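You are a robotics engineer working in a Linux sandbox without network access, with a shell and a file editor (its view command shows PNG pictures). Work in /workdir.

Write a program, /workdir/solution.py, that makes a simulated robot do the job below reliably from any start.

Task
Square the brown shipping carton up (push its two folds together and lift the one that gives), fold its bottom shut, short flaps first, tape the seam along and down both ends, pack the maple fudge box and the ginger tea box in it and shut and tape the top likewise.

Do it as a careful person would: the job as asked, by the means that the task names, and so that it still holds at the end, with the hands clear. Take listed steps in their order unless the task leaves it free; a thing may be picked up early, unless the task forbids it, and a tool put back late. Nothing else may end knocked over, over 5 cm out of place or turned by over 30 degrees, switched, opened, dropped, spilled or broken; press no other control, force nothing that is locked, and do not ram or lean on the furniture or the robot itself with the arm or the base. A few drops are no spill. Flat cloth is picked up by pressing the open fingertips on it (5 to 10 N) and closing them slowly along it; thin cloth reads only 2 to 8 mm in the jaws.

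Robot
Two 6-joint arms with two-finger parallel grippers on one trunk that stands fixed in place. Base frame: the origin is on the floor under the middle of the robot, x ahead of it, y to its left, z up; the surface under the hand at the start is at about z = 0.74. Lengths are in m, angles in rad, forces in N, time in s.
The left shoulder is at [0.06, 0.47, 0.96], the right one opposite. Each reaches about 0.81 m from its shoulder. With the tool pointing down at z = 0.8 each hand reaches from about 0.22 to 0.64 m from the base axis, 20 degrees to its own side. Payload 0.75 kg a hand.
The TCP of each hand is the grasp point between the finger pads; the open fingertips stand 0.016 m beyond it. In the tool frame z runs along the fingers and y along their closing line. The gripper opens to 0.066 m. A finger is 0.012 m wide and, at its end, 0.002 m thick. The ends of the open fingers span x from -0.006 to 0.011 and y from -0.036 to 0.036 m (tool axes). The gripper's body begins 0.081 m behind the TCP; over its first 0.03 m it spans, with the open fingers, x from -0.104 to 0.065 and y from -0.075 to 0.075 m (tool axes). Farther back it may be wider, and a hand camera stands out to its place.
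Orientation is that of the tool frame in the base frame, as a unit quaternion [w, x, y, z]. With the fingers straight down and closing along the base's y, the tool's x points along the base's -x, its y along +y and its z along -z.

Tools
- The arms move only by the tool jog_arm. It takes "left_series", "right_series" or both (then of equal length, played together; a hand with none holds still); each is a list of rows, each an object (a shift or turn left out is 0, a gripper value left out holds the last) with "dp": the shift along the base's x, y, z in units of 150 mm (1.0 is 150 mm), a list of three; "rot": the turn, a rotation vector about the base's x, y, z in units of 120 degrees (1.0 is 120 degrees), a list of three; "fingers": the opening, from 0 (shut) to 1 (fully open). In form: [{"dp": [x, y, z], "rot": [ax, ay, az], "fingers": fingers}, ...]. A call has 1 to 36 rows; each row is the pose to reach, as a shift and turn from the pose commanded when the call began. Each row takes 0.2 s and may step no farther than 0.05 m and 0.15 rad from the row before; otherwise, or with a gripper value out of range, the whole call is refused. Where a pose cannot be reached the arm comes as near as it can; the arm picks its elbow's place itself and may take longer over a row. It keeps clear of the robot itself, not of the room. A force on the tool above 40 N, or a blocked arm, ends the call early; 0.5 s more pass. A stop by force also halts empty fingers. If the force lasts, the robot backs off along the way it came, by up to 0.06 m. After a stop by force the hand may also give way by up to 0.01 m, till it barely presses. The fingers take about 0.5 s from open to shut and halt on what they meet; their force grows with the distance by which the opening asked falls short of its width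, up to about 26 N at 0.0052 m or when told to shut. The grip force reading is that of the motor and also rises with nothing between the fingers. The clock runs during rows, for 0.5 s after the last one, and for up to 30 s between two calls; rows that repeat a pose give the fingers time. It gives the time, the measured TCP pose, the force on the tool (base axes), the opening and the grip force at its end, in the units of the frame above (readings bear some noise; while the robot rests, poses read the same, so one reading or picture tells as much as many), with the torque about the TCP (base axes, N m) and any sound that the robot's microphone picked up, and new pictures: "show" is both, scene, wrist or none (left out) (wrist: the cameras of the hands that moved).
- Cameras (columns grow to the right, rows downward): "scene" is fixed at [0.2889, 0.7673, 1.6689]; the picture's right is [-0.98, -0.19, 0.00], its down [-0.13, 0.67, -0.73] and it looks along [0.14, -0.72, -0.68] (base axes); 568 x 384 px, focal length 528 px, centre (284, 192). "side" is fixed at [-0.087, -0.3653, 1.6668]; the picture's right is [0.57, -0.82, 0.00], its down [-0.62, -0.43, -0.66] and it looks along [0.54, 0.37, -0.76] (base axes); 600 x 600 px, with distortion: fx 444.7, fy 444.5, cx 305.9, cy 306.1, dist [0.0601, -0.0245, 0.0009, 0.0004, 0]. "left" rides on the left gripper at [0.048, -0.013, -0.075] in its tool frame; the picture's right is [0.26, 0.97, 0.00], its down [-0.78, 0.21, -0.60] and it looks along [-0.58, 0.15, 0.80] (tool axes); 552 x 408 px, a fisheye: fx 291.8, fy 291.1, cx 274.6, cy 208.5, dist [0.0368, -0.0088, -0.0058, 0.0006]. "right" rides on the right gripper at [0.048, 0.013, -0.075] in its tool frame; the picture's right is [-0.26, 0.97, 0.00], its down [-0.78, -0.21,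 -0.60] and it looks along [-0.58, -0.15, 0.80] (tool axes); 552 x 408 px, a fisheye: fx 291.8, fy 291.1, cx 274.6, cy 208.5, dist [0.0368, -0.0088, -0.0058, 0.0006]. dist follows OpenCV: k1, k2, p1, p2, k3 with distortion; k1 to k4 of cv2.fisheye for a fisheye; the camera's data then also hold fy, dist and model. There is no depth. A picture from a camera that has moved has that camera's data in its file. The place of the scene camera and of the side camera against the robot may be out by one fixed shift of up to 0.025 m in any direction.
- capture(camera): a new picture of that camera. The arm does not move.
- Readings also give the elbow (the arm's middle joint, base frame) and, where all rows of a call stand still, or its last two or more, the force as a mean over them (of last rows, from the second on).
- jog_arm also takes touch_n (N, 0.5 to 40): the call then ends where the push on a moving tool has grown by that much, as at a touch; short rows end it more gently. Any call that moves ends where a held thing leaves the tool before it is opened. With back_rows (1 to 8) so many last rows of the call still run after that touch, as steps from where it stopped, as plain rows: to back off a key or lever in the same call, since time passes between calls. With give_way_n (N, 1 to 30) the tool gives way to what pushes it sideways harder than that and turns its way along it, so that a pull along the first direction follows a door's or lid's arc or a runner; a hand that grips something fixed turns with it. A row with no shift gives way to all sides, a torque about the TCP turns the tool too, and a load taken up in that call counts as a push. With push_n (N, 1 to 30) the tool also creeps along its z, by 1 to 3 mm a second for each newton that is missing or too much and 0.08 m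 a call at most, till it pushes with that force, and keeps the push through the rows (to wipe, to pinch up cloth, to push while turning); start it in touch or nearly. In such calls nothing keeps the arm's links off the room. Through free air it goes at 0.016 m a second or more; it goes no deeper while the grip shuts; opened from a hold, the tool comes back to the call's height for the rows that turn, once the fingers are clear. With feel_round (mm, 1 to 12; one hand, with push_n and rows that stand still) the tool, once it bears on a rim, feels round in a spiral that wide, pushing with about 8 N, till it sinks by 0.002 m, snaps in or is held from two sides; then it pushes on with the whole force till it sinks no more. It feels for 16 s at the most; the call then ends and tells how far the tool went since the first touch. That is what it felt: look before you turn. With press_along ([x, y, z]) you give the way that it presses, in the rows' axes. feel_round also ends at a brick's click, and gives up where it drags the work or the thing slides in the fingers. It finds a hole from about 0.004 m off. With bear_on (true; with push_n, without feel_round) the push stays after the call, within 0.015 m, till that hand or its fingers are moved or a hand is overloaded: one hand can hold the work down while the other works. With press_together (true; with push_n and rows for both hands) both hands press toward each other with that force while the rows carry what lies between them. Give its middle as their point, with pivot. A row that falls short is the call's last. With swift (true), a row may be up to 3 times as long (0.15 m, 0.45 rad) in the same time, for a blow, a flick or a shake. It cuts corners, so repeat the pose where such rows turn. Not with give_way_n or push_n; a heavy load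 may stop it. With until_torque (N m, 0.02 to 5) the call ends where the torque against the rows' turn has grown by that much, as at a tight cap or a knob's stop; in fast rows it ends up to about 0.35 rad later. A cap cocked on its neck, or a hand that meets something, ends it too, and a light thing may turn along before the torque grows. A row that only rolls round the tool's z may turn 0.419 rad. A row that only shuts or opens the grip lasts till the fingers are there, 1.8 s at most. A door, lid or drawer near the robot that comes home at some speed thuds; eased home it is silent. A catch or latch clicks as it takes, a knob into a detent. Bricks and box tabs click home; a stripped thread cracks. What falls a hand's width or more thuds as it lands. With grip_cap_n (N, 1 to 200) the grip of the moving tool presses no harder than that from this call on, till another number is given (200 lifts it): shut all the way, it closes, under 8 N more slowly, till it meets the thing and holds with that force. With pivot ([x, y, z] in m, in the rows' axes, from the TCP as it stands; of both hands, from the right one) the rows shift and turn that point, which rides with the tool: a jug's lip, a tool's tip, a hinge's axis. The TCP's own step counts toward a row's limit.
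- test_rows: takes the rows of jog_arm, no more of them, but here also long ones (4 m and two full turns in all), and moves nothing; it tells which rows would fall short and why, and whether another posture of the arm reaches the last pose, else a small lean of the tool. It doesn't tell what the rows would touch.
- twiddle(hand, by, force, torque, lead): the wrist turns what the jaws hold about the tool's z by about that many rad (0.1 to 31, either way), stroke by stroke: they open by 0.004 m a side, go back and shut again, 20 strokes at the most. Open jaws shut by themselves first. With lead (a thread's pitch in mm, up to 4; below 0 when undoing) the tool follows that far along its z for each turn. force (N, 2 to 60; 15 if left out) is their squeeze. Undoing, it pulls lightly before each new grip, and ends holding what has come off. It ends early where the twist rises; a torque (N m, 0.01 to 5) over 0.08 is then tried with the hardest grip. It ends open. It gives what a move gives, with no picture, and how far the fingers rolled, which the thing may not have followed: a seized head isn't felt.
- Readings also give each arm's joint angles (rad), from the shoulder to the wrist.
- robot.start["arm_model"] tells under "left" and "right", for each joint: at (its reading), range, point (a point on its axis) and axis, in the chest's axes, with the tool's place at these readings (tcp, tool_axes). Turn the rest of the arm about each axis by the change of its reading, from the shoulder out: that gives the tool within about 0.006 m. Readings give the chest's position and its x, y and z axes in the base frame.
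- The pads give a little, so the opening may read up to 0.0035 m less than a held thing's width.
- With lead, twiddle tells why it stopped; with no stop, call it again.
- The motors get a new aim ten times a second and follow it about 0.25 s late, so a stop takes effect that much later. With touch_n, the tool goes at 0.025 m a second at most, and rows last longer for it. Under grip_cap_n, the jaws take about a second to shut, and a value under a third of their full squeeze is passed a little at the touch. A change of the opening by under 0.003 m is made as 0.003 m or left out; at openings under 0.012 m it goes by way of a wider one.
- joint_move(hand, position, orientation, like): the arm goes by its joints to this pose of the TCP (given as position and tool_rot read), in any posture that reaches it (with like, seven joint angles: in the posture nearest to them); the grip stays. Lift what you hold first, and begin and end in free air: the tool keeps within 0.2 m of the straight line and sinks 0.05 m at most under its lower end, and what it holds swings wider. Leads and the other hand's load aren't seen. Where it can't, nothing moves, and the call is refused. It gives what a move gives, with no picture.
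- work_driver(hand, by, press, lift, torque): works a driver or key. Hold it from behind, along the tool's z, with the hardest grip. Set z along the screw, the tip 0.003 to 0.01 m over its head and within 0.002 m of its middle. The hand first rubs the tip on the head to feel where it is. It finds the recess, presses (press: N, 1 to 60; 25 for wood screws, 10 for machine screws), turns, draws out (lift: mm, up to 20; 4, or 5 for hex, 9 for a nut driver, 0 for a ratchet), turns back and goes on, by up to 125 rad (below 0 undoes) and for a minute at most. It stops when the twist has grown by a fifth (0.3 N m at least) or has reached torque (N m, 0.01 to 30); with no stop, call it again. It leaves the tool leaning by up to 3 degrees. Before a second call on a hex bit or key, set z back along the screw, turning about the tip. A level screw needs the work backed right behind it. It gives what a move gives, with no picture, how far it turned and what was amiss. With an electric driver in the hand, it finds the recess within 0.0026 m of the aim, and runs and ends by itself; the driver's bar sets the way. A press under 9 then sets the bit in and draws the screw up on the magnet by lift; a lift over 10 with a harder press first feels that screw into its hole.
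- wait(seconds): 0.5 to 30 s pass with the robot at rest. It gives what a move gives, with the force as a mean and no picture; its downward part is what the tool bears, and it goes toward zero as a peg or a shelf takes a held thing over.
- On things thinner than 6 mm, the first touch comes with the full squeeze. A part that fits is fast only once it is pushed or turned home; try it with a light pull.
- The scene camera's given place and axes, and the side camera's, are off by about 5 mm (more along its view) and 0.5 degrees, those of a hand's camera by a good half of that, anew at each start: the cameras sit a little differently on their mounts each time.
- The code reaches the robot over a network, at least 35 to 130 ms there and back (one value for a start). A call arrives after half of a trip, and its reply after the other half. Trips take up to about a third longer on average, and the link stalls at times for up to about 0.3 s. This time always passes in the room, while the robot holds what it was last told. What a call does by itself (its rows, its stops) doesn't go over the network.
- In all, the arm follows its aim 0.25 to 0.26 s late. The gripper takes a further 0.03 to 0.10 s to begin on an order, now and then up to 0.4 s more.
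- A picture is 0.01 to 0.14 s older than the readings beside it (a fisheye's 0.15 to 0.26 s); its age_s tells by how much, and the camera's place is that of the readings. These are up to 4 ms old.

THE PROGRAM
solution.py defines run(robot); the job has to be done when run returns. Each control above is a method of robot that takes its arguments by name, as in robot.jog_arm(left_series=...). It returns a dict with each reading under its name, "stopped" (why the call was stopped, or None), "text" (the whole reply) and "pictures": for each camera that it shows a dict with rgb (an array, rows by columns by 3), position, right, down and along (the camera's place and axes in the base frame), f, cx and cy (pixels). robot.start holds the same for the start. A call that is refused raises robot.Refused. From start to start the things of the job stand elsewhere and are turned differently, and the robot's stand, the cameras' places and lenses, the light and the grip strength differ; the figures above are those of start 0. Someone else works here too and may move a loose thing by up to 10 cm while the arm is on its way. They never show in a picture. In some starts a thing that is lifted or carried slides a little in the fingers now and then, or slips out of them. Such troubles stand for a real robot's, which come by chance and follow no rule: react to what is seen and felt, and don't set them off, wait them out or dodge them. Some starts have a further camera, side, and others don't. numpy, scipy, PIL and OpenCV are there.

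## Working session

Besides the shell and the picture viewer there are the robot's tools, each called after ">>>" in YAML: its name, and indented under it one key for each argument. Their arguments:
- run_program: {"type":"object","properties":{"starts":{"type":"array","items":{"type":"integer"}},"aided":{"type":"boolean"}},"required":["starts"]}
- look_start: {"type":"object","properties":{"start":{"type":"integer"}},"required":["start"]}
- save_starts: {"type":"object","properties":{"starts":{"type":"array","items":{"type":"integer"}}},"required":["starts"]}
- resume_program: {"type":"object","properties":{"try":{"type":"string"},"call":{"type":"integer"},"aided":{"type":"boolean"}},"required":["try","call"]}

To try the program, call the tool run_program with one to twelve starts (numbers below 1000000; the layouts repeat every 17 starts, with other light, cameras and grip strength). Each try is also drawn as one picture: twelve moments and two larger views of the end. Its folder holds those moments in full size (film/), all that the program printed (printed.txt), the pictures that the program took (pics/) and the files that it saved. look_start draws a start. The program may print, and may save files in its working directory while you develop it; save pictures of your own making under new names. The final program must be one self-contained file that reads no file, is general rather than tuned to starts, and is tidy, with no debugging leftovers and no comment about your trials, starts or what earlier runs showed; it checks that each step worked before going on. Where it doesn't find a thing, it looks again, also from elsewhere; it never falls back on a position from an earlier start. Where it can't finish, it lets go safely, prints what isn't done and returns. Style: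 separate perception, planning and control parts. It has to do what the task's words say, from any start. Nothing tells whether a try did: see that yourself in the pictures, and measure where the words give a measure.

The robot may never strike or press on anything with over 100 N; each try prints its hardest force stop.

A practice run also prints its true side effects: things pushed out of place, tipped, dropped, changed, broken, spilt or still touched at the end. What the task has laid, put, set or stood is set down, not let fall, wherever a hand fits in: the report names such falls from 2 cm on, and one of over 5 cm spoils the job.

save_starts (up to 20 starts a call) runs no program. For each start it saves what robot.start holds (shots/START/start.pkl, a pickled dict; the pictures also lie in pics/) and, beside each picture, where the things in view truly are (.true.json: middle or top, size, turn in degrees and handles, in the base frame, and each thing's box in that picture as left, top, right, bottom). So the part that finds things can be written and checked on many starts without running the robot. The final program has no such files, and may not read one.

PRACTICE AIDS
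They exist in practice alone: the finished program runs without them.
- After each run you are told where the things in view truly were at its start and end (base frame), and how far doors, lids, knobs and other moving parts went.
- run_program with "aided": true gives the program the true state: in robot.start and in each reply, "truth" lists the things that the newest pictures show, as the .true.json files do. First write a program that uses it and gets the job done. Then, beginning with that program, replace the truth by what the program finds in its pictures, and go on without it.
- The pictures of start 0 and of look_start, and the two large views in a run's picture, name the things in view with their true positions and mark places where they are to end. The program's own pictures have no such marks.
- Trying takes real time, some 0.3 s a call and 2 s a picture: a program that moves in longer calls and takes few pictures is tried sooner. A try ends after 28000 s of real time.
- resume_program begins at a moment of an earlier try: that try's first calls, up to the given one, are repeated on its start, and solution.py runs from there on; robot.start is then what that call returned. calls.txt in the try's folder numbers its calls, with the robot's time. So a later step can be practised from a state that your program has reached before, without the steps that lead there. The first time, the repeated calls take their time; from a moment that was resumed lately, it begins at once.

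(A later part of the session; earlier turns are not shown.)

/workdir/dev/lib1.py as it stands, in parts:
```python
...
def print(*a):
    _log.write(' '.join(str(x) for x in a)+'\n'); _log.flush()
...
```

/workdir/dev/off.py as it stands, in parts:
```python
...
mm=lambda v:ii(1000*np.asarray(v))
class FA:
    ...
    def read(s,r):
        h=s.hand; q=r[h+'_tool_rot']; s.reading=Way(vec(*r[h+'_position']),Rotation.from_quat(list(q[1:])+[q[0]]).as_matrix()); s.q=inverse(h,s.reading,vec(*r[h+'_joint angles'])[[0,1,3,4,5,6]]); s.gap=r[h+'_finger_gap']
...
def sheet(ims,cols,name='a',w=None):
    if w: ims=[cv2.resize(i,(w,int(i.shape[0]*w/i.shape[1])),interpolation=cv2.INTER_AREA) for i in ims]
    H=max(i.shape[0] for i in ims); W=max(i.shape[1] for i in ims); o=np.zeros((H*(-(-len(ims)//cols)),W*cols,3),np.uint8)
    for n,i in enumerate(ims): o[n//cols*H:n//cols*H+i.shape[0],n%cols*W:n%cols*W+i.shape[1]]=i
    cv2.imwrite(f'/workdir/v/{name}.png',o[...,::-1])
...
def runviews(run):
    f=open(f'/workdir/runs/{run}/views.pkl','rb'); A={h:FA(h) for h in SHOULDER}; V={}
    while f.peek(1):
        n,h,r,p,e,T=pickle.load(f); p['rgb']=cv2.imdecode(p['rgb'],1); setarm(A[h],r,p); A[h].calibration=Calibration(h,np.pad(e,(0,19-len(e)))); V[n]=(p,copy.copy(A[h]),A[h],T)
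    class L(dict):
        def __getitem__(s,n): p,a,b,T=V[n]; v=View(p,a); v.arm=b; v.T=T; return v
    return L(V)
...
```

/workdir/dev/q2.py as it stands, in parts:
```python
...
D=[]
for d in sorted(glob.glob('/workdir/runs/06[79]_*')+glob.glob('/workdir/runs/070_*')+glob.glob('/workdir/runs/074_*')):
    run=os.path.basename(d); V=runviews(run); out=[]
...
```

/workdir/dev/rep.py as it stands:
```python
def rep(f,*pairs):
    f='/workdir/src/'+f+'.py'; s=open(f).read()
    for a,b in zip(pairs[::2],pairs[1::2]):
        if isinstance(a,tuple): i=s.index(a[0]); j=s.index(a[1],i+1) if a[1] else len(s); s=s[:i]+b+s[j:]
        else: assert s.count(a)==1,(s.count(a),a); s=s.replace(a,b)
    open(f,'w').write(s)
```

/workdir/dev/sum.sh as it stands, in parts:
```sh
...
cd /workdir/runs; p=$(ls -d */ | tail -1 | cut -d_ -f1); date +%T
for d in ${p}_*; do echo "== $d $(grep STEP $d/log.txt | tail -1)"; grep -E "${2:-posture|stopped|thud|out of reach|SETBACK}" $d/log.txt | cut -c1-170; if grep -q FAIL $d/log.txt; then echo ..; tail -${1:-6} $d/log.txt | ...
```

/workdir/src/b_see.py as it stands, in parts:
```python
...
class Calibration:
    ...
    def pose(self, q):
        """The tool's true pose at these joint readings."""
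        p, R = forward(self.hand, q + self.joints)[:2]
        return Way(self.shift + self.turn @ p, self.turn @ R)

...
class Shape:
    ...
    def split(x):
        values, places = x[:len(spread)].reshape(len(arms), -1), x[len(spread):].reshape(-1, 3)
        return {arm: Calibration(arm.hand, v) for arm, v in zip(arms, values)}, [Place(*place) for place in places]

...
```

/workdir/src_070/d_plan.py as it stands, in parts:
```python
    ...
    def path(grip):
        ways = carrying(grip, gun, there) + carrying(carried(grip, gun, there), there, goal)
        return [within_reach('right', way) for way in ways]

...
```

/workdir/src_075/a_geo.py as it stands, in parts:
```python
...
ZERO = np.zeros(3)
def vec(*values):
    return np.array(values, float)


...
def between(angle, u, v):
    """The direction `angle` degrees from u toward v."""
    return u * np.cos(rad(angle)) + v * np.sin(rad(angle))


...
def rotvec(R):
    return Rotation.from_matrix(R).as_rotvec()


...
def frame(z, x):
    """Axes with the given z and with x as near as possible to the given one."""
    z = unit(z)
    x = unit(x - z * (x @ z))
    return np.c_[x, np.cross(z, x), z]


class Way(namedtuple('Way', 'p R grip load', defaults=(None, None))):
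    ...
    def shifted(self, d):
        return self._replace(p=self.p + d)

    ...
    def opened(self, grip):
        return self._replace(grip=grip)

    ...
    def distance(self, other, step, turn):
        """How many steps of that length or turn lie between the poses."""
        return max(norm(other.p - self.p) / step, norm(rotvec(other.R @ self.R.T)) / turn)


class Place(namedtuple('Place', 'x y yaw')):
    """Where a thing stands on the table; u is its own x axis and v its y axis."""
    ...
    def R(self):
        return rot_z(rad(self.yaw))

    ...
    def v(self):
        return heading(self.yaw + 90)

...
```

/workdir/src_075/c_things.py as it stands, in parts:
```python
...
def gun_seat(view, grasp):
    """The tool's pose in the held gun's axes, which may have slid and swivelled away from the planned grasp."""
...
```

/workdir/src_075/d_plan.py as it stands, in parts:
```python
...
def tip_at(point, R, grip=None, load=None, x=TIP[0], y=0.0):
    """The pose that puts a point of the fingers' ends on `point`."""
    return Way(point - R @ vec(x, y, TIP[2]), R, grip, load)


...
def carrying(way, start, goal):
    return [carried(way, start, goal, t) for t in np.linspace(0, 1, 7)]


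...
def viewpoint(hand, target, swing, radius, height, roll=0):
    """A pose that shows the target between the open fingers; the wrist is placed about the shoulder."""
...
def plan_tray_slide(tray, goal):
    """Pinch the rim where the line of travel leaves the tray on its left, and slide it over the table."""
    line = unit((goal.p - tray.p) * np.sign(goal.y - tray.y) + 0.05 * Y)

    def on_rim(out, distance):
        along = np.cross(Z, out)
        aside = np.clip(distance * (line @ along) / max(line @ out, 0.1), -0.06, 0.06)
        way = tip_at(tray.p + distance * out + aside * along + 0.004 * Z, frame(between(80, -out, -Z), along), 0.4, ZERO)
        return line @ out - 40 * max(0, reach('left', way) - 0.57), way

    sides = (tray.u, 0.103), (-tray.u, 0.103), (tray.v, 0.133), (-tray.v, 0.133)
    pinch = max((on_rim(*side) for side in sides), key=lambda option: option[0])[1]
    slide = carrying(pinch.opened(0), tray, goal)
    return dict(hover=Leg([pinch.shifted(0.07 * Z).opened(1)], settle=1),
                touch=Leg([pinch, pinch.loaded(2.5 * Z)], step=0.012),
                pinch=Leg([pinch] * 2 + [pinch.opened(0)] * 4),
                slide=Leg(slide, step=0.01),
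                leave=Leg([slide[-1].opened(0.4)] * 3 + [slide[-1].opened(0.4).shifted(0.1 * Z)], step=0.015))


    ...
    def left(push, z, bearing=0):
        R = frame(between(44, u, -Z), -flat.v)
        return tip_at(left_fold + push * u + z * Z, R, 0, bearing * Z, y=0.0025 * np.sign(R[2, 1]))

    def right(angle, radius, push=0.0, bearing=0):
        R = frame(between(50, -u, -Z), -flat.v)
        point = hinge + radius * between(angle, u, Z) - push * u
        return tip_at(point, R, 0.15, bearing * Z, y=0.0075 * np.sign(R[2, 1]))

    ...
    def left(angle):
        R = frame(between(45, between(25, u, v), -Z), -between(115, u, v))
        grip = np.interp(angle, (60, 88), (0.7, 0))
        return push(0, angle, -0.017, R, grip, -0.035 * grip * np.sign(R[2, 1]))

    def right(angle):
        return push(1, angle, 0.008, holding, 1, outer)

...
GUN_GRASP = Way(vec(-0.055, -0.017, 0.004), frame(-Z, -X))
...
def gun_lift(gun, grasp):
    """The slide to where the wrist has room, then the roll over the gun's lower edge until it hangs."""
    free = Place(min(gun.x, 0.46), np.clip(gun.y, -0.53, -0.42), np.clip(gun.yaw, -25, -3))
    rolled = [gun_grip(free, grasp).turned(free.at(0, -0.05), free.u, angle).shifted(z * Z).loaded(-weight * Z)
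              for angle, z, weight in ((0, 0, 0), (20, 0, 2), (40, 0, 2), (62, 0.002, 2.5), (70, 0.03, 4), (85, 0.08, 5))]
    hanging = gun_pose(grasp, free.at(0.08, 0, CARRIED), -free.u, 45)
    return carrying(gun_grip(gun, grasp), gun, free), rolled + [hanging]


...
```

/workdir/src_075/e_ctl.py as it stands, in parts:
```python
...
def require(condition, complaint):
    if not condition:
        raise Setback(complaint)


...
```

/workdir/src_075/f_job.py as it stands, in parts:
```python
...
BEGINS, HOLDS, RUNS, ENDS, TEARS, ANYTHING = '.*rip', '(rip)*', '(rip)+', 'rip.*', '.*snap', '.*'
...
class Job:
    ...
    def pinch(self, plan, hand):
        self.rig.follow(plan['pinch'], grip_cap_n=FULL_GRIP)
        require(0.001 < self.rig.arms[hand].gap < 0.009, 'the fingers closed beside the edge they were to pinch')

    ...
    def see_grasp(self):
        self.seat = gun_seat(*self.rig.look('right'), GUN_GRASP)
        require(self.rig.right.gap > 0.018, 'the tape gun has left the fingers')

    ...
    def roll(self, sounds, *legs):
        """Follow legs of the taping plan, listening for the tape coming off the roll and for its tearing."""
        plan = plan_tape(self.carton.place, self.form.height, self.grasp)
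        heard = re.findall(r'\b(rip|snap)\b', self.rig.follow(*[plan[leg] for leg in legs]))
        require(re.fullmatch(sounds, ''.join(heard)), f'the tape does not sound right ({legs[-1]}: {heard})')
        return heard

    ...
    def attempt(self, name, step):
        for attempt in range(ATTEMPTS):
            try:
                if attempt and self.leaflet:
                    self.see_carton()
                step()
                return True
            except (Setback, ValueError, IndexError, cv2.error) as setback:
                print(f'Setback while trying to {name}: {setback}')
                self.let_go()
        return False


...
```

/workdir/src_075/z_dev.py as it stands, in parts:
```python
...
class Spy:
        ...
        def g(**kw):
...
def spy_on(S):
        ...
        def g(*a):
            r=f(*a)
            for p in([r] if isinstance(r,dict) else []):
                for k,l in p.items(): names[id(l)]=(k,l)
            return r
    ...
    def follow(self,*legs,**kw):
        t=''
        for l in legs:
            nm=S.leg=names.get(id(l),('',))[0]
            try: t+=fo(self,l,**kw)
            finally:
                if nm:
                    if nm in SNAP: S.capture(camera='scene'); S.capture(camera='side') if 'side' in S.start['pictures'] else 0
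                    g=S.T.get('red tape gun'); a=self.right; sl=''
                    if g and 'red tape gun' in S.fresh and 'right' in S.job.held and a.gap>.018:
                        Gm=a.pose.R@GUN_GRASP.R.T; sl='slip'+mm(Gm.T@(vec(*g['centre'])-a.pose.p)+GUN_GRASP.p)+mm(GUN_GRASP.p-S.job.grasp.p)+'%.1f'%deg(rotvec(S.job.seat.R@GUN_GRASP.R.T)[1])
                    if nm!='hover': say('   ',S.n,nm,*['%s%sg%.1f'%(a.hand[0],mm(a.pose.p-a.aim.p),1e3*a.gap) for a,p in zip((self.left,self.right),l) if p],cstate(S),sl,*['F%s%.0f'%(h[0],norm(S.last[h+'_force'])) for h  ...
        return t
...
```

View /workdir/runs/075_start32/film.png

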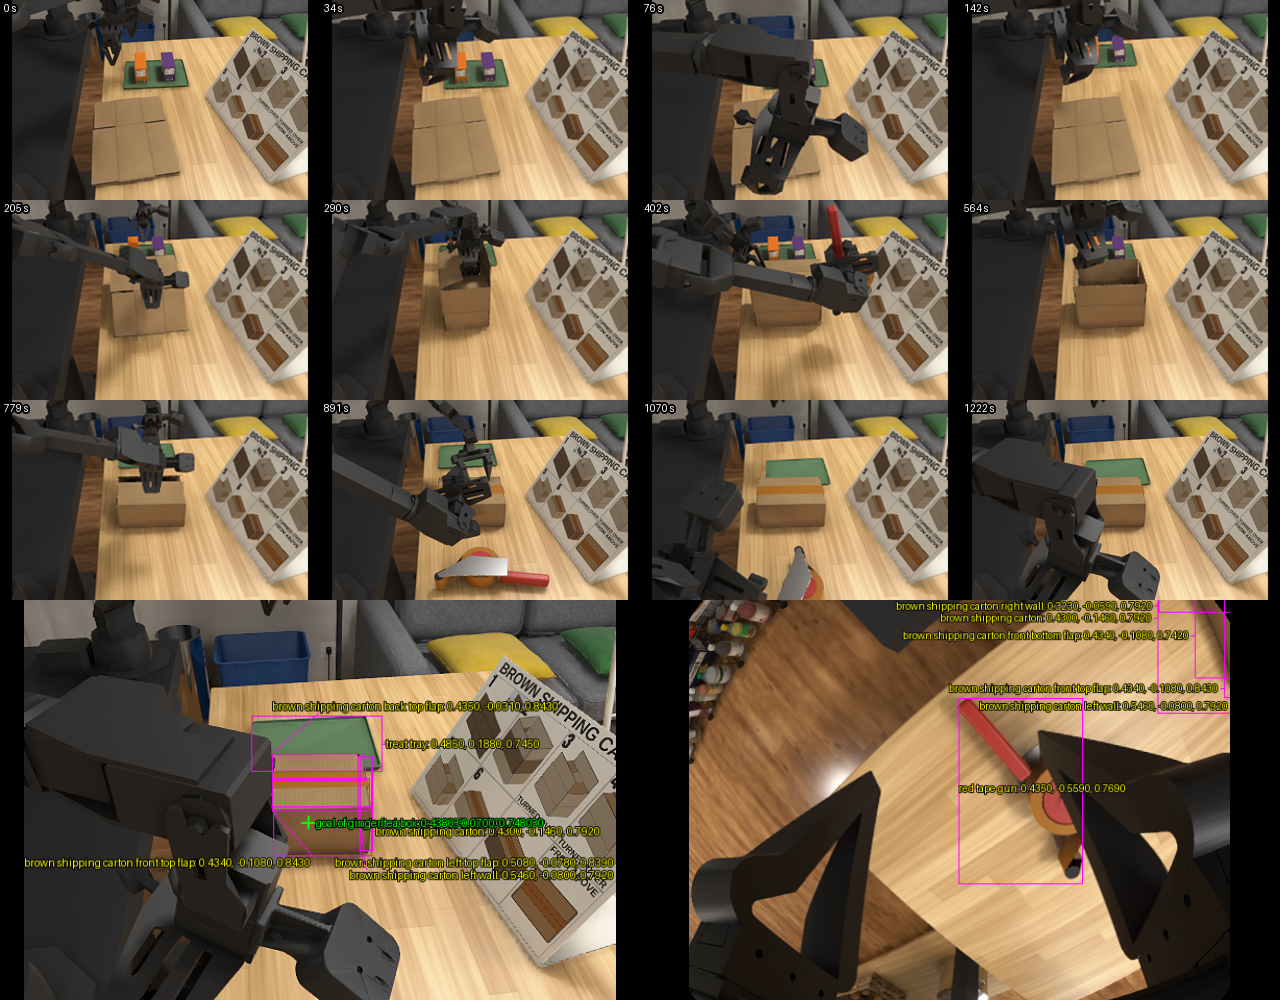

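```bash
cd /workdir/runs; f(){ awk -v a=$2 -v b=$3 '{n=0; for(i=1;i<=3;i++) if($i~/^[0-9]+$/){n=$i;break}} n>=a&&n<=b' $1/log.txt | sed 's/ b(90,90,90,90)//; s/Setback while trying to//' | cut -c1-${4:-150}; }; f 075_start40 248 283 200; echo; f 075_start34 243 256; echo; f 075_start42 506 511;  f 075_start42 524 531; ls 075_start40/pics | grep -E "^2[67]"
```

```text
    ! 249 heard: rip
    249 far_edge r(3,-3,-3)g21.8  slip(2,3,7)(10,0,4)0.6
    ! 250 heard: rip, rip
    250 first_half r(3,-3,0)g21.8  slip(2,3,7)(7,1,4)0.6
    251 leave l(0,0,4)g29.9 C(412,-74,866) az-2 w87 t(0,0,3,-1) slip(2,3,7)(7,1,4)0.6
    ! 252 heard: rip, rip, rip, rip
    252 second_half r(4,-1,-3)g21.8 C(412,-72,866) az-2 w87 t(0,0,2,0) slip(4,4,5)(7,1,4)0.6
    257 press l(2,-1,2)g65.9  slip(4,3,6)(6,2,4)0.6
    ! 258 heard: rip
    258 near_edge r(5,1,3)g21.8  slip(5,2,5)(6,2,4)0.6
    ! 260 heard: rip
    260 near_press l(-2,-4,2)g65.9 r(1,0,-4)g25.9  slip(10,-17,5)(6,2,4)0.6
    ! 261 heard: rip
    261 near_wall r(2,1,-1)g26.3  slip(10,-18,5)(6,2,4)0.6
    262 near_ease l(1,-3,2)g65.9 r(1,-1,-7)g26.3  slip(10,-17,5)(6,2,4)0.6
    ! 263 heard: snap
    263 tear r(1,-1,-7)g22.3  slip(10,-1,5)(6,2,4)0.6
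    264 leave r(1,3,-5)g22.3  slip(9,-4,6)(6,2,4)0.6
    267 bring r(-1,1,-5)g22.3  slip(6,-4,4)(26,2,-1)2.2
    ! 268 stopped in row 7 (right hand): the force on the tool passed its limit at 50 N (the readings are from after the stop); the commanded pose is now the measured one
    268 lay r(0,0,0)g21.8  slip(8,0,-3)(26,2,-1)2.2
SETBACK 268  tape the bottom: a move ended early (stopped in row 7 (right hand): the force on the tool passed its limit at 50 N (the readings are from after the stop); the commanded pose is now the me
    272 bring r(-5,0,2)g21.8  slip(8,-1,-3)(25,2,4)-6.3
    ! 273 stopped in row 7 (right hand): the force on the tool passed its limit at 45 N (the readings are from after the stop); the commanded pose is now the measured one
    273 lay r(0,0,0)g21.8  slip(9,0,-9)(25,2,4)-6.3
    276 bring r(-1,0,1)g22.7  slip(11,-5,-8)(31,2,3)-12.1
    ! 277 right hand out of reach, approached as far as the arm can: row 7 (row 7: the arm would meet the robot's body; short by 0.009 m and 0.052 rad) | stopped in row 7
    277 lay r(0,0,0)g21.8  slip(12,0,-16)(31,2,3)-12.1

    243 lift r(1,2,-1)g21.7  slip(-9,-1,6)(0,0,0)0.0
    244 hang r(1,1,-1)g21.7  slip(-7,-2,6)(0,0,0)0.0
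    247 bring r(0,0,3)g23.3  slip(78,-16,9)(3,0,5)0.0
    252 behind r(1,-1,-2)g22.6  slip(80,-11,9)(14,0,35)0.3
    253 far_press l(2,0,3)g30.9 r(2,-2,3)g25.0 C(428,-76,866) az-4 w87 t(0,0,6,-4) slip(75,32,8)(14,0,35)0.3
    254 far_wall r(-2,1,-1)g25.2 C(428,-76,866) az-4 w87 t(0,1,7,-4) slip(74,34,8)(14,0,35)0.3
    255 far_ease l(2,0,3)g30.9 r(-8,8,2)g21.7  slip(85,3,7)(14,0,35)0.3
SETBACK 255  tape the bottom: the tape does not sound right (far_ease: [])

   approach 506 (-1,-1) -0.1 (42)
    507 touch l(1,0,1)g26.2  
    509 pinch l(-1,0,3)g3.6  
    ! 510 stopped in row 6 (left hand): the force on the tool passed its limit at 40 N (the readings are from after the stop); the commanded pose is n
    510 slide l(0,0,0)g3.6  
SETBACK 510  put the tray back: a move ended early (stopped in row 6 (left hand): the force on the tool passed its limit at 40 N (the readings are fro
   approach 528 (2,0) -0.0 (72)
    529 touch l(1,0,1)g25.6  
    531 pinch l(-1,0,3)g3.6  
261_right.json
261_right.png
267_right.json
267_right.png
273_right.json
273_right.png
277_right.json
277_right.png
```

```bash
cd /workdir; grep -n "def gun_seat" -B3 -A48 src/c_things.py; cd runs; grep -h -E "^    [0-9]+ (pinch|slide) l.*g3\.[3-9]" 075*/log.txt | awk '{printf "%s%s ", substr($2,1,1), $3; for(i=4;i<=NF;i++) if($i~/^Fl/) printf "%s ",$i}' | sed 's/g3\.[0-9]//g; s/l(/(/g'; cd ../dev; cat > q1.py <<'EOF'
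exec(open('off.py').read())
ims=[]
for run,calls in(('075_start40',[266,271,248]),('075_start34',[246,249,257+1])):
    V=runviews(run)
    for n in calls:
        n=min(V.keys(),key=lambda k:abs(k-n)); v=V[n]; s=gun_seat(v,GUN_GRASP); print(run,n,mm(GUN_GRASP.p-s.p)); ims.append(np.uint8(v.rgb))
sheet(ims,3,w=460)
EOF
echo; python3 q1.py
```

```text
201-    return np.array(sides + end + hub)
202-
203-
204:def gun_seat(view, grasp):
205-    """The tool's pose in the held gun's axes, which may have slid and swivelled away from the planned grasp."""
206-    red, green, blue = cv2.split(view.rgb)
207-    redness = ((red - 2 * green + blue) / (red + green + blue + 30)).clip(0, 0.16)
208-    random, slips = np.random.default_rng(0), np.zeros((1, 4))
209-    for margin, spread in ((0.003, 1), (0.002, 0.3), (0.001, 0.12), (0.0007, 0.05), (0.0007, 0.02)):
210-        slips = random.choice(slips, 3000) + random.normal(size=(3000, 4)) * spread * (0.015, 0, 0.01, 0.1)
211-        points, axes = grasp.p + slips[:, None, :3], Rotation.from_rotvec(slips[:, 3:] * Y).as_matrix() @ grasp.R
212-        inside, outside = (sample(redness, view.project_held((red_outline(m) - points) @ axes))
213-                           for m in (-margin, margin))
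214-        slips = slips[np.argsort((outside - inside).mean(1) + 0.05 * abs(slips[:, 3]))[:30]]
215-    slip = slips.mean(0)
216-    return Way(grasp.p + slip[:3], rot_y(slip[3]) @ grasp.R)
p(-2,-1,3) s(1,-10,4) p(-1,-2,4) s(2,11,3) p(-2,1,2) s(1,-9,3) p(-2,-1,4) s(3,10,3) p(-2,-1,1) s(2,-6,1) p(-1,-1,1) s(-1,11,1) p(-2,0,2) s(1,-7,2) p(0,-2,-2) s(5,14,1) p(-3,-1,3) s(1,-11,3) p(1,-2,-2) s(9,17,3) p(-6,-1,2) s(-4,-2,-1) p(-1,-1,-4) s(13,20,2) p(-2,1,3) s(-2,-19,4) p(-1,2,4) s(8,11,4) p(-1,-1,3) s(2,-14,4) p(-2,1,4) s(1,9,3) p(-2,1,4) s(3,-4,4) s(9,21,3) p(-1,2,4) s(4,8,4) p(0,-2,2) p(-2,-1,2) s(5,5,3) p(-5,0,2) s(-1,-8,2) p(0,1,-3) s(6,20,2) p(-2,1,4) s(3,-7,3) p(-1,0,3) s(0,0,0) p(-1,0,3) s(3,14,3) 
075_start40 266 (25,0,-1)
075_start40 271 (24,0,4)
075_start40 248 (10,0,6)
075_start34 246 (3,0,5)
075_start34 249 (14,0,35)
075_start34 259 (53,0,10)
```

View /workdir/v/a.png

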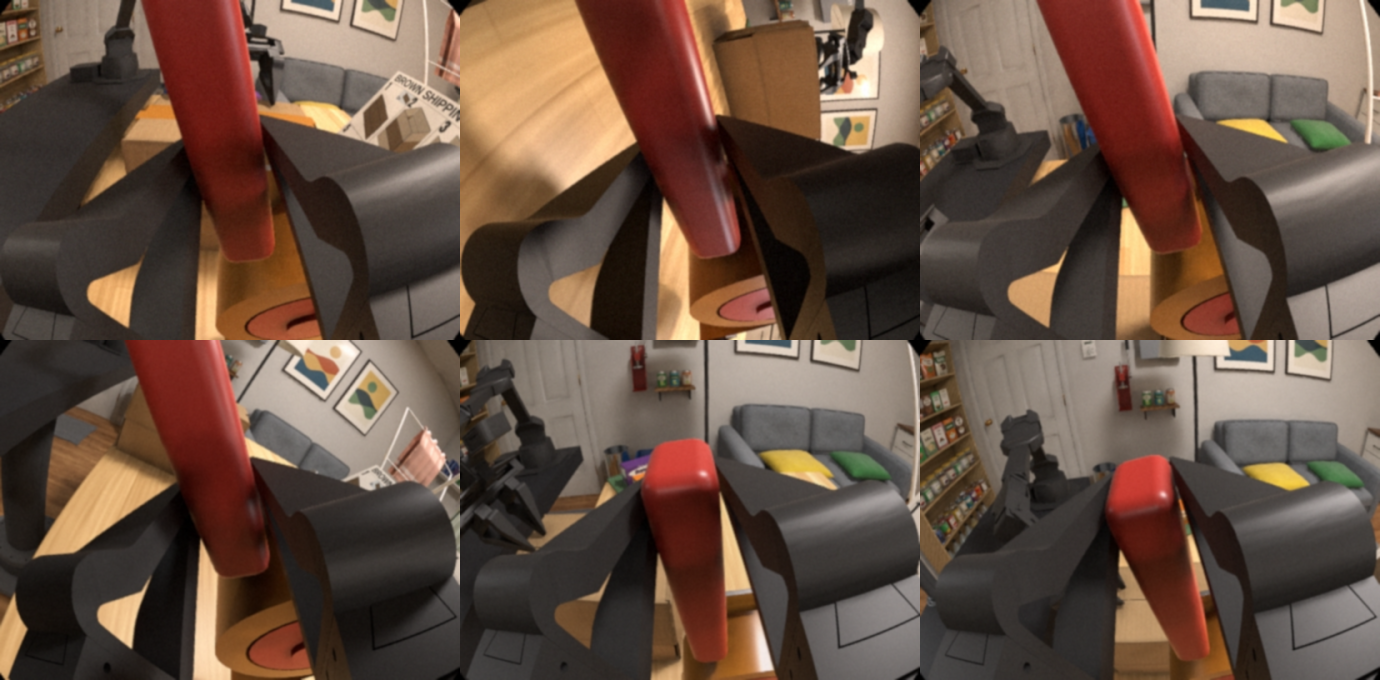

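```bash
cd /workdir; sed -n 190,202p src/c_things.py; grep -n "^GUN\b\|^GUN =\|HANDLE" src/c_things.py | head
```

```text
    wall = [[(end * (END + BOARD / 2), y, height + z) for y in (-0.055, -0.045, -0.007, 0.007, 0.045, 0.055)]
            for z in np.linspace(0.004, 0.038, 10)]
    saturation = sample(view.hsv, view.project(place.world(wall)))[..., 1]
    return np.mean(saturation[:, 2:4].mean(1) > np.median(saturation[:, [0, 1, 4, 5]], 1) + 0.05)


def red_outline(margin):
    """Points about the gun's middle that lie by this margin outside the edges of its red handle and hub."""
    sides = grid(np.linspace(-0.13, -0.075, 8), -0.0158 + (0.0106 + margin) * vec(-1, 1), 0.013)
    end = grid([-0.0345 + 2 * margin], np.linspace(-0.021, -0.013, 12), 0.014)
    hub = [vec(0.026, 0.0095, 0.025) + (0.038 + 2.5 * margin) * heading(angle) for angle in range(0, 360, 15)]
    return np.array(sides + end + hub)

60:GUN = Shape('red', grid((-0.14, -0.11, -0.08, -0.05), (-0.017,), 0.04) + grid((0.015, 0.05), (-0.01, 0.025), 0.054),
```

```bash
cd /workdir/dev; cat > p.py <<'EOF'
from rep import rep
rep('c_things',
"random, slips = np.random.default_rng(0), np.zeros((1, 4))",
"random, slips = np.random.default_rng(0), np.outer((0, 0, 0, -0.03, -0.055, -0.08), (1, 0, 0, 0))",
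"random.choice(slips, 3000) + random.normal(size=(3000, 4))","random.choice(slips, 6000) + random.normal(size=(6000, 4))",
"    slip = slips.mean(0)\n","    slip = np.median(slips, 0)\n")
rep('d_plan',"Place(min(gun.x, 0.46), np.clip(gun.y","Place(np.clip(gun.x, 0.39, 0.46), np.clip(gun.y",
"slide = carrying(pinch.opened(0), tray, goal)","slide = carrying(pinch.opened(0).shifted(0.003 * Z), tray, goal)")
EOF
PYTHONPATH=. python3 p.py; cat > q4.py <<'EOF'
exec(open('off.py').read())
import os
s=open('/workdir/src_075/c_things.py').read(); exec(s[s.index('def gun_seat'):].replace('gun_seat','old_seat'))
E=[]
for d in sorted(glob.glob('/workdir/runs/075_*')+glob.glob('/workdir/runs/070_*')):
    run=os.path.basename(d); V=runviews(run)
    for n in V.keys():
        a=dict.__getitem__(V,n)[1]
        if a.hand!='right' or not .018<a.gap<.03: continue
        v=V[n]; o,w=old_seat(v,GUN_GRASP),gun_seat(v,GUN_GRASP); P=v.arm.calibration.pose(v.q); g=v.T['red tape gun']; t=(P.R@GUN_GRASP.R.T).T@(vec(*g['centre'])-P.p)+GUN_GRASP.p
        E.append((t[0],(GUN_GRASP.p-w.p)[0],deg(rotvec(w.R@GUN_GRASP.R.T)[1])))
        if norm(o.p-w.p)>.003 or abs(E[-1][1]-t[0]-.007)>.009: print(run,n,'true',mm(t),'old',mm(GUN_GRASP.p-o.p),'new',mm(GUN_GRASP.p-w.p),'%.1f'%E[-1][2])
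E=np.array(E); print(len(E),np.percentile(1e3*(E[:,1]-E[:,0]),(1,10,50,90,99)))
EOF
python3 q4.py
```

```text
070_start20 482 true (7,2,-2) old (25,0,-5) new (25,0,-5) 1.3
070_start23 248 true (11,-9,3) old (19,0,0) new (25,0,-6) 3.0
070_start23 473 true (9,-9,3) old (19,0,0) new (21,0,-3) 1.7
070_start24 269 true (11,-14,-4) old (7,0,12) new (15,0,6) 0.0
070_start24 495 true (12,-15,-7) old (3,0,14) new (22,0,-1) 0.3
070_start24 558 true (10,-15,-7) old (11,0,6) new (15,0,3) -0.2
070_start25 245 true (5,-13,5) old (22,0,-3) new (22,0,-3) 2.0
070_start25 471 true (5,-13,5) old (22,0,-1) new (22,0,-1) 0.4
075_start32 254 true (8,-11,-6) old (17,0,1) new (23,0,-4) 1.5
075_start33 254 true (7,-4,2) old (23,0,-5) new (23,0,-5) 2.3
075_start34 249 true (79,-17,9) old (14,0,35) new (50,0,12) 9.9
075_start34 259 true (85,1,7) old (53,0,10) new (97,0,8) -0.3
075_start34 339 true (6,-5,2) old (22,0,-3) new (22,0,-3) 1.4
075_start34 574 true (2,-5,1) old (21,0,-9) new (20,0,-7) 2.4
075_start40 266 true (9,-4,6) old (25,0,-1) new (25,0,-1) 2.3
075_start40 271 true (8,0,-2) old (24,0,4) new (24,0,4) -6.3
075_start40 275 true (9,0,-9) old (31,0,3) new (31,0,3) -12.1
075_start41 270 true (16,-9,-5) old (33,0,-4) new (33,0,-4) 0.5
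075_start42 452 true (-13,-6,-5) old (4,0,-10) new (4,0,-10) 4.2
189 [ 3.617  7.221 10.268 14.701 17.551]
```

```bash
cd /workdir/runs; grep -h -E "^    [0-9]+ behind" 075*/log.txt 070*/log.txt 074*/log.txt | sed -E 's/.*slip\([^)]*\)//' | grep -v behind | tr '\n' ' '; cd ../dev; cat > p.py <<'EOF'
from rep import rep
rep('f_job',
("        self.see_grasp()\n        require(self.seat.distance","        self.roll(BEGINS"),
"""        for leg in ('bring', 'behind'):
            self.see_grasp()
            require(self.seat.distance(GUN_GRASP, 0.018, 0.14) < 1, 'the tape gun has slid in the fingers')
            self.roll(ANYTHING, leg)
""")
EOF
PYTHONPATH=. python3 p.py; cd ..; cat src/[a-f]_*.py > /tmp/s.py; awk 'length>120{print NR": "length}' /tmp/s.py | tr '\n' ' '; python3 -m pyflakes /tmp/s.py; sed -n 140,220p src/a_geo.py; sed -n 292,330p src/b_see.py; sed -n 38,190p src/c_things.py
```

```text
(1,0,4)-0.7 (1,0,3)-0.8 (5,0,2)-0.1 (5,0,1)0.1 (7,0,1)0.2 (6,0,0)-0.1 (14,0,35)0.3 (7,0,1)0.2 (4,0,-1)0.7 (8,0,6)0.0 (5,0,2)0.3 (6,0,1)0.1 (18,0,2)-0.8 (3,0,3)0.0 (10,0,-3)1.9 (4,0,4)0.1 (5,0,2)0.3 (6,0,2)1.1 (6,0,0)1.3 (5,0,4)0.6 (6,0,3)0.2 (8,0,0)-0.1 (9,0,2)-1.2 (3,0,3)0.0 (3,0,-10)4.1 (4,0,7)-0.4 (3,0,4)-0.2 (6,0,-1)0.3 (9,0,0)-4.8 (5,0,3)0.6 (5,0,3)0.5 (12,0,1)-1.4 (4,0,3)0.3 (9,0,1)0.6 (8,0,0)-0.0 (5,0,3)-0.1 (3,0,3)0.2 (4,0,5)-0.1 (4,0,2)-0.3 (2,0,2)-0.5 (4,0,4)-0.4 (4,0,4)-0.4 (2,0,3)0.3 (6,0,0)0.2 (7,0,2)-0.0 (3,0,5)-0.3 (6,0,5)-0.1 (0,0,2)0.1 (6,0,-4)1.5 (3,0,-1)1.1 (8,0,2)-0.7 (6,0,2)0.8 (2,0,2)0.3 860: 121 983: 122 1056: 122 1462: 124 1836: 121 1881: 122 1933: 121         return norm(self.p - other.p) < distance and abs(wrap(self.yaw - other.yaw)) < angle


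TABLE = 0.74
SHOULDER = {'left': vec(0.06, 0.47, 0.96), 'right': vec(0.06, -0.47, 0.96)}
SENSE = {'left': -1, 'right': 1}
UPPER_ARM, FOREARM, HAND, OPENING = vec(0.06, 0, 0.3), 0.3, 0.1997, 0.066
Q_MIN = vec(-3.05, -1.81, 0.04, -3.05, -1.83, -3.05)
Q_MAX = vec(3.05, 1.22, 3.1, 3.05, 2.19, 3.05)


def forward(hand, q):
    s = SENSE[hand]
    base, fore = rot_z(s * q[0]), rot_y(q[1] + q[2])
    R = base @ fore @ rot_z(s * q[3]) @ rot_y(q[4]) @ rot_z(s * q[5])
    wrist = base @ (rot_y(q[1]) @ UPPER_ARM + FOREARM * fore[:, 2])
    return Way(SHOULDER[hand] + wrist + HAND * R[:, 2], R)


def reach(hand, way):
    return norm(way.backed(HAND).p - SHOULDER[hand])


def flip_wrist(q):
    return vec(*q[:3], wrap(q[3] + np.pi, 2 * np.pi), -q[4], wrap(q[5] + np.pi, 2 * np.pi))


def inverse(hand, way, near=None):
    s = SENSE[hand]
    wrist = way.backed(HAND).p - SHOULDER[hand]
    upper = norm(UPPER_ARM)
    d = min(norm(wrist), upper + FOREARM - 0.001)
    swing = np.arctan2(wrist[1], wrist[0])
    elbow = np.arccos((d * d - upper ** 2 - FOREARM ** 2) / (2 * upper * FOREARM))
    lean = (np.arctan2(norm(wrist[:2]), wrist[2])
            - np.arctan2(FOREARM * np.sin(elbow), upper + FOREARM * np.cos(elbow)))
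    crank = np.arctan2(UPPER_ARM[0], UPPER_ARM[2])
    M = (rot_z(swing) @ rot_y(lean + elbow)).T @ way.R
    q = vec(s * swing, lean - crank, elbow + crank, s * np.arctan2(M[1, 2], M[0, 2]),
            np.arccos(np.clip(M[2, 2], -1, 1)), s * np.arctan2(M[2, 1], -M[2, 0]))
    return q if near is None else min(q, flip_wrist(q), key=lambda c: norm(c - near))


def within_limits(hand, way, near):
    """The pose with the tool turned as far as it takes to keep the joints off their ends."""
    p, R = forward(hand, np.clip(inverse(hand, way, near), Q_MIN + 0.15, Q_MAX - 0.15))[:2]
    return way._replace(p=p, R=R)


def jacobian(hand, q):
    s = SENSE[hand]
    base = rot_z(s * q[0])
    fore = base @ rot_y(q[1] + q[2])
    twist = fore @ rot_z(s * q[3])
    z = (twist @ rot_y(q[4]))[:, 2]
    elbow = base @ rot_y(q[1]) @ UPPER_ARM
    wrist = elbow + FOREARM * fore[:, 2]
    axes = np.array([s * Z, base[:, 1], base[:, 1], s * fore[:, 2], twist[:, 1], s * z])
    levers = wrist + HAND * z - np.array([ZERO, ZERO, elbow, wrist, wrist, wrist])
    return np.c_[np.cross(axes, levers), axes].T


def posture(hand, path, near):
    """The joints to begin a path with, and the margin (rad) kept from limits and singularity."""
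    options = []
    first = inverse(hand, path[0])
    for q in (first, flip_wrist(first)):
        joints = [q]
        for a, b in zip(path, path[1:]):
            for t in np.linspace(0, 1, int(a.distance(b, 0.02, 0.1)) + 2)[1:]:
                joints.append(inverse(hand, a.toward(b, t), joints[-1]))
        joints = np.array(joints)
        margin = min((joints - Q_MIN).min(), (Q_MAX - joints).min(), abs(joints[:, 4]).min() - 0.1)
        if abs(np.diff(joints, axis=0)).max(initial=0) > 1:
            margin = -1
        options.append((q, margin))
    return max(options, key=lambda o: min(o[1], 0.25) - 0.01 * norm(o[0] - near))
    The views show the open fingertips; sightings are {shape: [(view, place), ...]} of things at rest."""
    tips = [(own[0], side, np.median([view.fingertip(side) for view in own], 0))
            for own in ([view for view in views if view.arm is arm] for arm in arms) for side in (-1, 1)]
    shapes = list(sightings)
    rows = [(i, view, place) for i, shape in enumerate(shapes) for view, place in sightings[shape]]
    spread = np.tile(Calibration.SPREAD, len(arms))
    x = np.concatenate([arm.calibration.values for arm in arms]
                       + [np.median([place for _, place in sightings[shape]], 0) for shape in shapes])

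    def split(x):
        values, places = x[:len(spread)].reshape(len(arms), -1), x[len(spread):].reshape(-1, 3)
        return {arm: Calibration(arm.hand, v) for arm, v in zip(arms, values)}, [Place(*place) for place in places]

    for width, scale in ((5, 30), (6, 2), (4, 1), (3, 0.7), (2, 0.7)):
        found = [view.match(shapes[i].edges(view, place), place, width) for i, view, place in rows]

        def residuals(x):
            fits, places = split(x)
            return np.concatenate(
                [robust(view.misfit(m, places[i], fits[view.arm]), m.weights, scale) / 3
                 for (i, view, _), m in zip(rows, found)]
                + [view.project_finger(TIP, side, fits[view.arm]) - pixel for view, side, pixel in tips]
                + [x[:len(spread)] / spread])

        x = least_squares(residuals, x, x_scale='jac', max_nfev=8).x
        fits, places = split(x)
        for arm in arms:
            arm.calibration = fits[arm]
        rows = [(i, view, places[i]) for i, view, _ in rows]
    return dict(zip(shapes, places))


def polygon(corners):
    return [(a, b, False) for a, b in zip(corners, np.roll(corners, 1, 0))]


def ring(x, y, z, radius):
    angles = np.linspace(0, 360, int(radius / 0.0015), endpoint=False)
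    return polygon([vec(x, y, z) + radius * heading(angle) for angle in angles])


def leaflet():
    """The leaning instruction sheet with its boldest drawings, about the middle of its foot."""
    sheet = np.array([X, between(31, Z, Y)]) / 1000
    box = np.array([(5, 78), (36, 103), (97, 80), (97, 54), (69, 28), (6, 51)])
    outlines = ([(-215, -3), (215, -3), (215, 302), (-215, 302)], box, box - (104, 0),
                [(-199, 232), (-114, 200), (-114, 140), (-199, 173)], [(109, 30), (201, 30), (201, 91), (109, 91)])
    spots = [(x, s) for x in (-160, -60, 40, 140) for s in (12, 125, 262)]
    return Shape('white', spots @ sheet, [], [mark for corners in outlines for mark in polygon(corners @ sheet)])


LEAFLET = leaflet()
GUN = Shape('red', grid((-0.14, -0.11, -0.08, -0.05), (-0.017,), 0.04) + grid((0.015, 0.05), (-0.01, 0.025), 0.054),
            [Block(vec(-0.0935, -0.017, 0.029), vec(0.06, 0.0105, 0.015))],
            ring(0.0315, 0.0085, 0.053, 0.054) + ring(0.0315, 0.0085, 0.053, 0.038)
            + ring(0.138, -0.0515, 0.054, 0.012))


def upturned_gun():
    """The gun lying on its roll, with its side plate uppermost."""
    plate = np.array([(-45, 35, 49), (-49, -20, 49), (59, -17, 56), (138, 52, 62), (136, 61, 62)]) / 1000
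    roll = [mark for radius in (0.038, 0.054) for mark in ring(0.03, -0.005, 0.052, radius) if mark[0][1] < -0.02]
    spots = grid((-0.14, -0.12, -0.1, -0.08), (0.017,), 0.03) + grid((0.02, 0.04), (-0.03,), 0.052)
    handle = Block(vec(-0.1015, 0.017, 0.021), vec(0.052, 0.0105, 0.015), rot_y(-0.07))
    return Shape('red', spots, [handle], polygon(plate) + roll)


def gun_on_edge(pitch, plate_side):
    """The gun standing on edge with its butt raised by `pitch`, about its roll; its plate is toward y or -y."""
    R = rot_y(rad(pitch)) @ rot(X * rad(90 * plate_side))

    def placed(points):
        return (np.array(points) - (0.0315, 0.0085, 0.029)) @ R.T + 0.055 * Z

    rims = [placed(mark[:2]) for z in (0.005, 0.053) for mark in ring(0.0315, 0.0085, z, 0.054)]
    plate = placed([(-0.045, -0.035, 0), (0.136, -0.061, 0)])
    roller = placed([(0.138, -0.0515, 0.004), (0.138, -0.0515, 0.054)])
    lines = [rim for rim in rims if rim[0, 2] > 0.06] + [plate, roller + 0.012 * X, roller - 0.012 * X]
    centre, half, _ = GUN.blocks[0]
    return Shape('red', placed(grid((-0.14, -0.11, -0.08, -0.05), (-0.017,), 0.029)), [Block(placed(centre), half, R)],
                 [(*line, False) for line in lines])


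GUN_UPTURNED = upturned_gun()
GUNS_ON_EDGE = [gun_on_edge(-7, 1)] + [gun_on_edge(pitch, -1) for pitch in range(-19, 60, 12)]

BOARD, FLAP = 0.0035, 0.0755
END, SIDE = 0.112, 0.0765                    # from the carton's middle to its short and long walls
END_RIM, SIDE_RIM = 0.047, 0.0505            # from its middle up to their flaps' creases
LID = SIDE_RIM + BOARD / 2                   # from its middle up to the shut top
ON_FLAPS, ON_BOTTOM = SIDE_RIM + FLAP, LID   # height of its middle when it stands so
WALLS = ((-X, END, END_RIM, SIDE), (X, END, END_RIM, SIDE), (-Y, SIDE, SIDE_RIM, END), (Y, SIDE, SIDE_RIM, END))
OPEN, CREASED, SHUT = (0, 0, 0, 0), (87, 87, 42, 42), (90, 90, 90, 90)


def panel(edge, along, length, across, half_width):
    """A piece of board that extends from the middle of one of its edges."""
    return Block(edge + along * length / 2, vec(length / 2, half_width, 1e-4),
                 np.c_[along, across, np.cross(along, across)])


def lying_tube(angle):
    """The flat carton with its short walls raised to the given angle."""
    rise = between(angle, X, Z)
    foot = vec(-0.185, 0, BOARD / 2)
    top = foot + 2 * SIDE * rise
    blocks = [panel(corner, X, 2 * END, Y, ON_FLAPS) for corner in (foot, top)]
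    blocks += [panel(corner, rise, 2 * SIDE, Y, END_RIM + FLAP) for corner in (foot, foot + 2 * END * X)]
    creases = [(top + (0.005, y, 0.002), top + (0.22, y, 0.002), True) for y in (-SIDE_RIM, SIDE_RIM)]
    return Shape('brown', top + grid((0.03, 0.11, 0.19), (-0.09, 0, 0.09), 0), blocks, creases, Form(angle))


def standing_carton(height, flaps, wall=90):
    """The carton with x along its seam; blocks 0-3 are the upper flaps, folded by the given angles."""
    across = heading(wall)
    upper, walls = [], []
    for angle, (out, distance, rim, half) in zip(flaps, WALLS):
        foot = distance * (out[0] * X + out[1] * across)
        along = out[0] * across - out[1] * X
        flap = between(angle, Z, np.cross(Z, along))
        upper.append(panel(foot + (height + rim) * Z, flap, FLAP + BOARD / 2, along, half - 0.003))
        walls.append(panel(foot, Z, height + rim, along, half))
    spots = grid((-0.1, 0, 0.1), (-0.07, 0.07), height + LID)
    return Shape('brown', spots, upper + walls, form=Form(wall, height, flaps))


def taped_carton(height):
    top = height + LID
    box = Block(vec(0, 0, top / 2), vec(END + BOARD / 2, SIDE + BOARD / 2, top / 2))
    return Shape('brown', grid((-0.1, 0, 0.1), (-0.07, 0.07), top), [box], form=Form(90, height, SHUT))


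def carton_shape(form):
    if form.height:
        return standing_carton(form.height, form.flaps, form.wall)
    return lying_tube(form.wall) if form.wall > 6 else FLAT


def measure_walls(views, seen):
    form = seen.shape.form
    return best(fit(views, carton_shape(form._replace(wall=form.wall + more)), seen.place) for more in range(-4, 5, 2))


def measure_flaps(views, seen, least=0):
    """The sighting with the long flaps at the angles seen; one that does not show keeps the angle expected."""
    form, angles = seen.shape.form, np.arange(least, 91, 2)
    if tape_cover(views, seen.place, form.height):
        return fit(views, taped_carton(form.height), seen.place)

    def evidence(view, shape, flap):
        edges = shape.edges(view, seen.place)
        borne, shown = support(view, edges, seen.place)
        return (borne - 0.35 * shown)[edges.part == flap].sum()

    for i in (2, 3):
        forms = [form._replace(flaps=(*form.flaps[:i], angle, *form.flaps[i + 1:])) for angle in angles]
        scores = [sum(evidence(view, shape, i) for view in views) for shape in map(carton_shape, forms)]
        form = forms[np.argmax(scores + 2 * np.exp(-((angles - form.flaps[i]) / 10) ** 2))]
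    return fit(views, carton_shape(form), seen.place)


def short_flap_down(view, place, height):
    """Whether the dark finger that holds the nearer short flap down shows above that flap."""
    lines = [grid([x], np.linspace(0, 0.04, 15), height + END_RIM + z) for x, z in ((-0.05, 0.018), (-0.1, 0))]
    finger, flap = sample(view.hsv, view.project(place.world(lines)))[..., 2]
    return finger.min() < 0.6 * np.median(flap)


def tape_cover(views, place, height):
    """The share of a flat lid's seam with tape on both its sides; tape is more vivid than the board."""
    lid = np.reshape(grid(np.linspace(-0.095, 0.095, 20), (-0.055, -0.007, 0.007, 0.055), height + LID), (20, 4, 3))
    taped = []
    for view in views:
        pixels = view.project(place.world(lid))
        saturation = sample(view.hsv, pixels)[..., 1]
        bare = np.median(saturation[:, [0, 3]])
        taped.append(((saturation > bare + 0.1) & (sample(view.free, pixels) > 0))[:, 1:3].all(1))
    return np.any(taped, 0).mean() if np.all(taped, 0).mean() > 0.4 else 0.0


def tail_cover(view, place, height, end):
    """The share of an end wall's upper half that has tape down its middle."""
    wall = [[(end * (END + BOARD / 2), y, height + z) for y in (-0.055, -0.045, -0.007, 0.007, 0.045, 0.055)]
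python3.13: No module named pyflakes
```

```bash
cd /workdir/dev; cat > p.py <<'EOF'
from rep import rep
rep('f_job',"GUN_GRASP, 0.018, 0.14)","GUN_GRASP, 0.02, 0.14)",
"""norm(rig.left.pose.p - rig.right.pose.p) > 0.36, 'the fold did not give')""","""norm(rig.left.pose.p - rig.right.pose.p) > 0.36,
                    'the fold did not give')""",
"""carton.place, height), 'a short flap has sprung up')""","""carton.place, height),
                    'a short flap has sprung up')""",
"""                require(name != 'grasp' or 0.0195 < rig.right.gap < 0.045, "the tape gun's handle is not in the fingers")""",
"""                require(name != 'grasp' or 0.0195 < rig.right.gap < 0.045, 'the tape gun is not in the fingers')""")
rep('d_plan',
("    return [viewpoint(hand, target, swing + aside, *rest)","\n\n\ndef plan_stroke"),
"""    wrists = (0, 0.5, 1.23, 0), (-20, 0.42, 1.22, 80), (0, 0.33, 1.33, 150), (0, 0.25, 1.18, 0), (20, 0.42, 1.22, -80)
    return [viewpoint(hand, target, swing + aside, *rest) for aside, *rest in wrists]""",
"""        way = tip_at(tray.p + distance * out + aside * along + 0.004 * Z, frame(between(80, -out, -Z), along), 0.4, ZERO)
""","""        point = tray.p + distance * out + aside * along + 0.004 * Z
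        way = tip_at(point, frame(between(80, -out, -Z), along), 0.4, ZERO)
""",
"""0.11 * Z - 0.03 * u)], step=0.015),""","""0.11 * Z - 0.03 * u)],
                          step=0.015),""")
rep('e_ctl',
("                    entry = dict(dp=","                if any(arm.command"),
"""                    series[arm.hand + '_series'].append(arm.row(way))
""",
"""    def steps_to(self, way, leg):""","""    def row(self, way):
        \"\"\"A commanded pose as a row of jog_arm.\"\"\"
        row = dict(dp=((way.p - self.command.p) / 0.15).tolist(),
                   rot=(rotvec(way.R @ self.command.R.T) / rad(120)).tolist())
        return row if way.grip is None else dict(row, fingers=float(way.grip))

    def steps_to(self, way, leg):""")
EOF
PYTHONPATH=. python3 p.py; cat > lint.py <<'EOF'
import ast,re,collections,glob
s=''.join(open(f).read() for f in sorted(glob.glob('/workdir/src/[a-f]_*.py'))); t=ast.parse(s)
print('lines',s.count('\n'),'long',[i for i,l in enumerate(s.split('\n'),1) if len(l)>120])
use=collections.Counter([n.id for n in ast.walk(t) if isinstance(n,ast.Name) and isinstance(n.ctx,ast.Load)]+[n.attr for n in ast.walk(t) if isinstance(n,ast.Attribute) and isinstance(n.ctx,ast.Load)])
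d=[n.name for n in ast.walk(t) if isinstance(n,(ast.FunctionDef,ast.ClassDef))]+[n.id for n in ast.walk(t) if isinstance(n,ast.Name) and isinstance(n.ctx,ast.Store)]+[n.attr for n in ast.walk(t) if isinstance(n,ast.Attribute) and isinstance(n.ctx,ast.Store)]+[a.asname or a.name for n in ast.walk(t) if isinstance(n,(ast.Import,ast.ImportFrom)) for a in n.names]
print('unused',sorted({x for x in d if not use[x]}))
import builtins
args={n.arg for n in ast.walk(t) if isinstance(n,ast.arg)}|{n.name for n in ast.walk(t) if isinstance(n,ast.ExceptHandler)}
print('undefined',{n.id for n in ast.walk(t) if isinstance(n,ast.Name)}-set(d)-args-set(dir(builtins)))
for f in ast.walk(t):
    if isinstance(f,ast.FunctionDef):
        L={n.id for n in ast.walk(f) if isinstance(n,ast.Name) and isinstance(n.ctx,ast.Load)}
        u=({n.id for n in ast.walk(f) if isinstance(n,ast.Name)}|{a.arg for a in f.args.args})-L-{'_','self'}
        if u: print(f.name,u)
EOF
python3 lint.py; cat t4.py
```

```text
lines 2160 long [1058]
unused ['_', '__init__', 'run']
undefined set()
exec(open('off.py').read())
import re
ims=[]
for run in sorted(glob.glob('/workdir/runs/%s_*'%sys.argv[1])):
    run=run.split('/')[-1]; V=runviews(run); L=open(f'/workdir/runs/{run}/log.txt').read()
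    if 'STEP 8' not in L: continue
    L=L[L.index('STEP 8'):]
    m=re.search(r'see w(\d+) (\d+) brown \S+ \((-?\d+),(-?\d+)\) (\S+)',L)
    w,c,x,y,a=map(float,m.groups()); c=int(c); pl=Place(x/1e3,y/1e3,a); print(run,c,pl)
    for v,end in((V[c-1],-1),(V[c],1)):
        im=wallpic(v,pl,end,.1,.0007); cv2.putText(im,run[4:]+(' near' if end>0 else ' far'),(5,15),0,.5,(255,255,255),1); ims.append(im)
sheet(ims,4)
```

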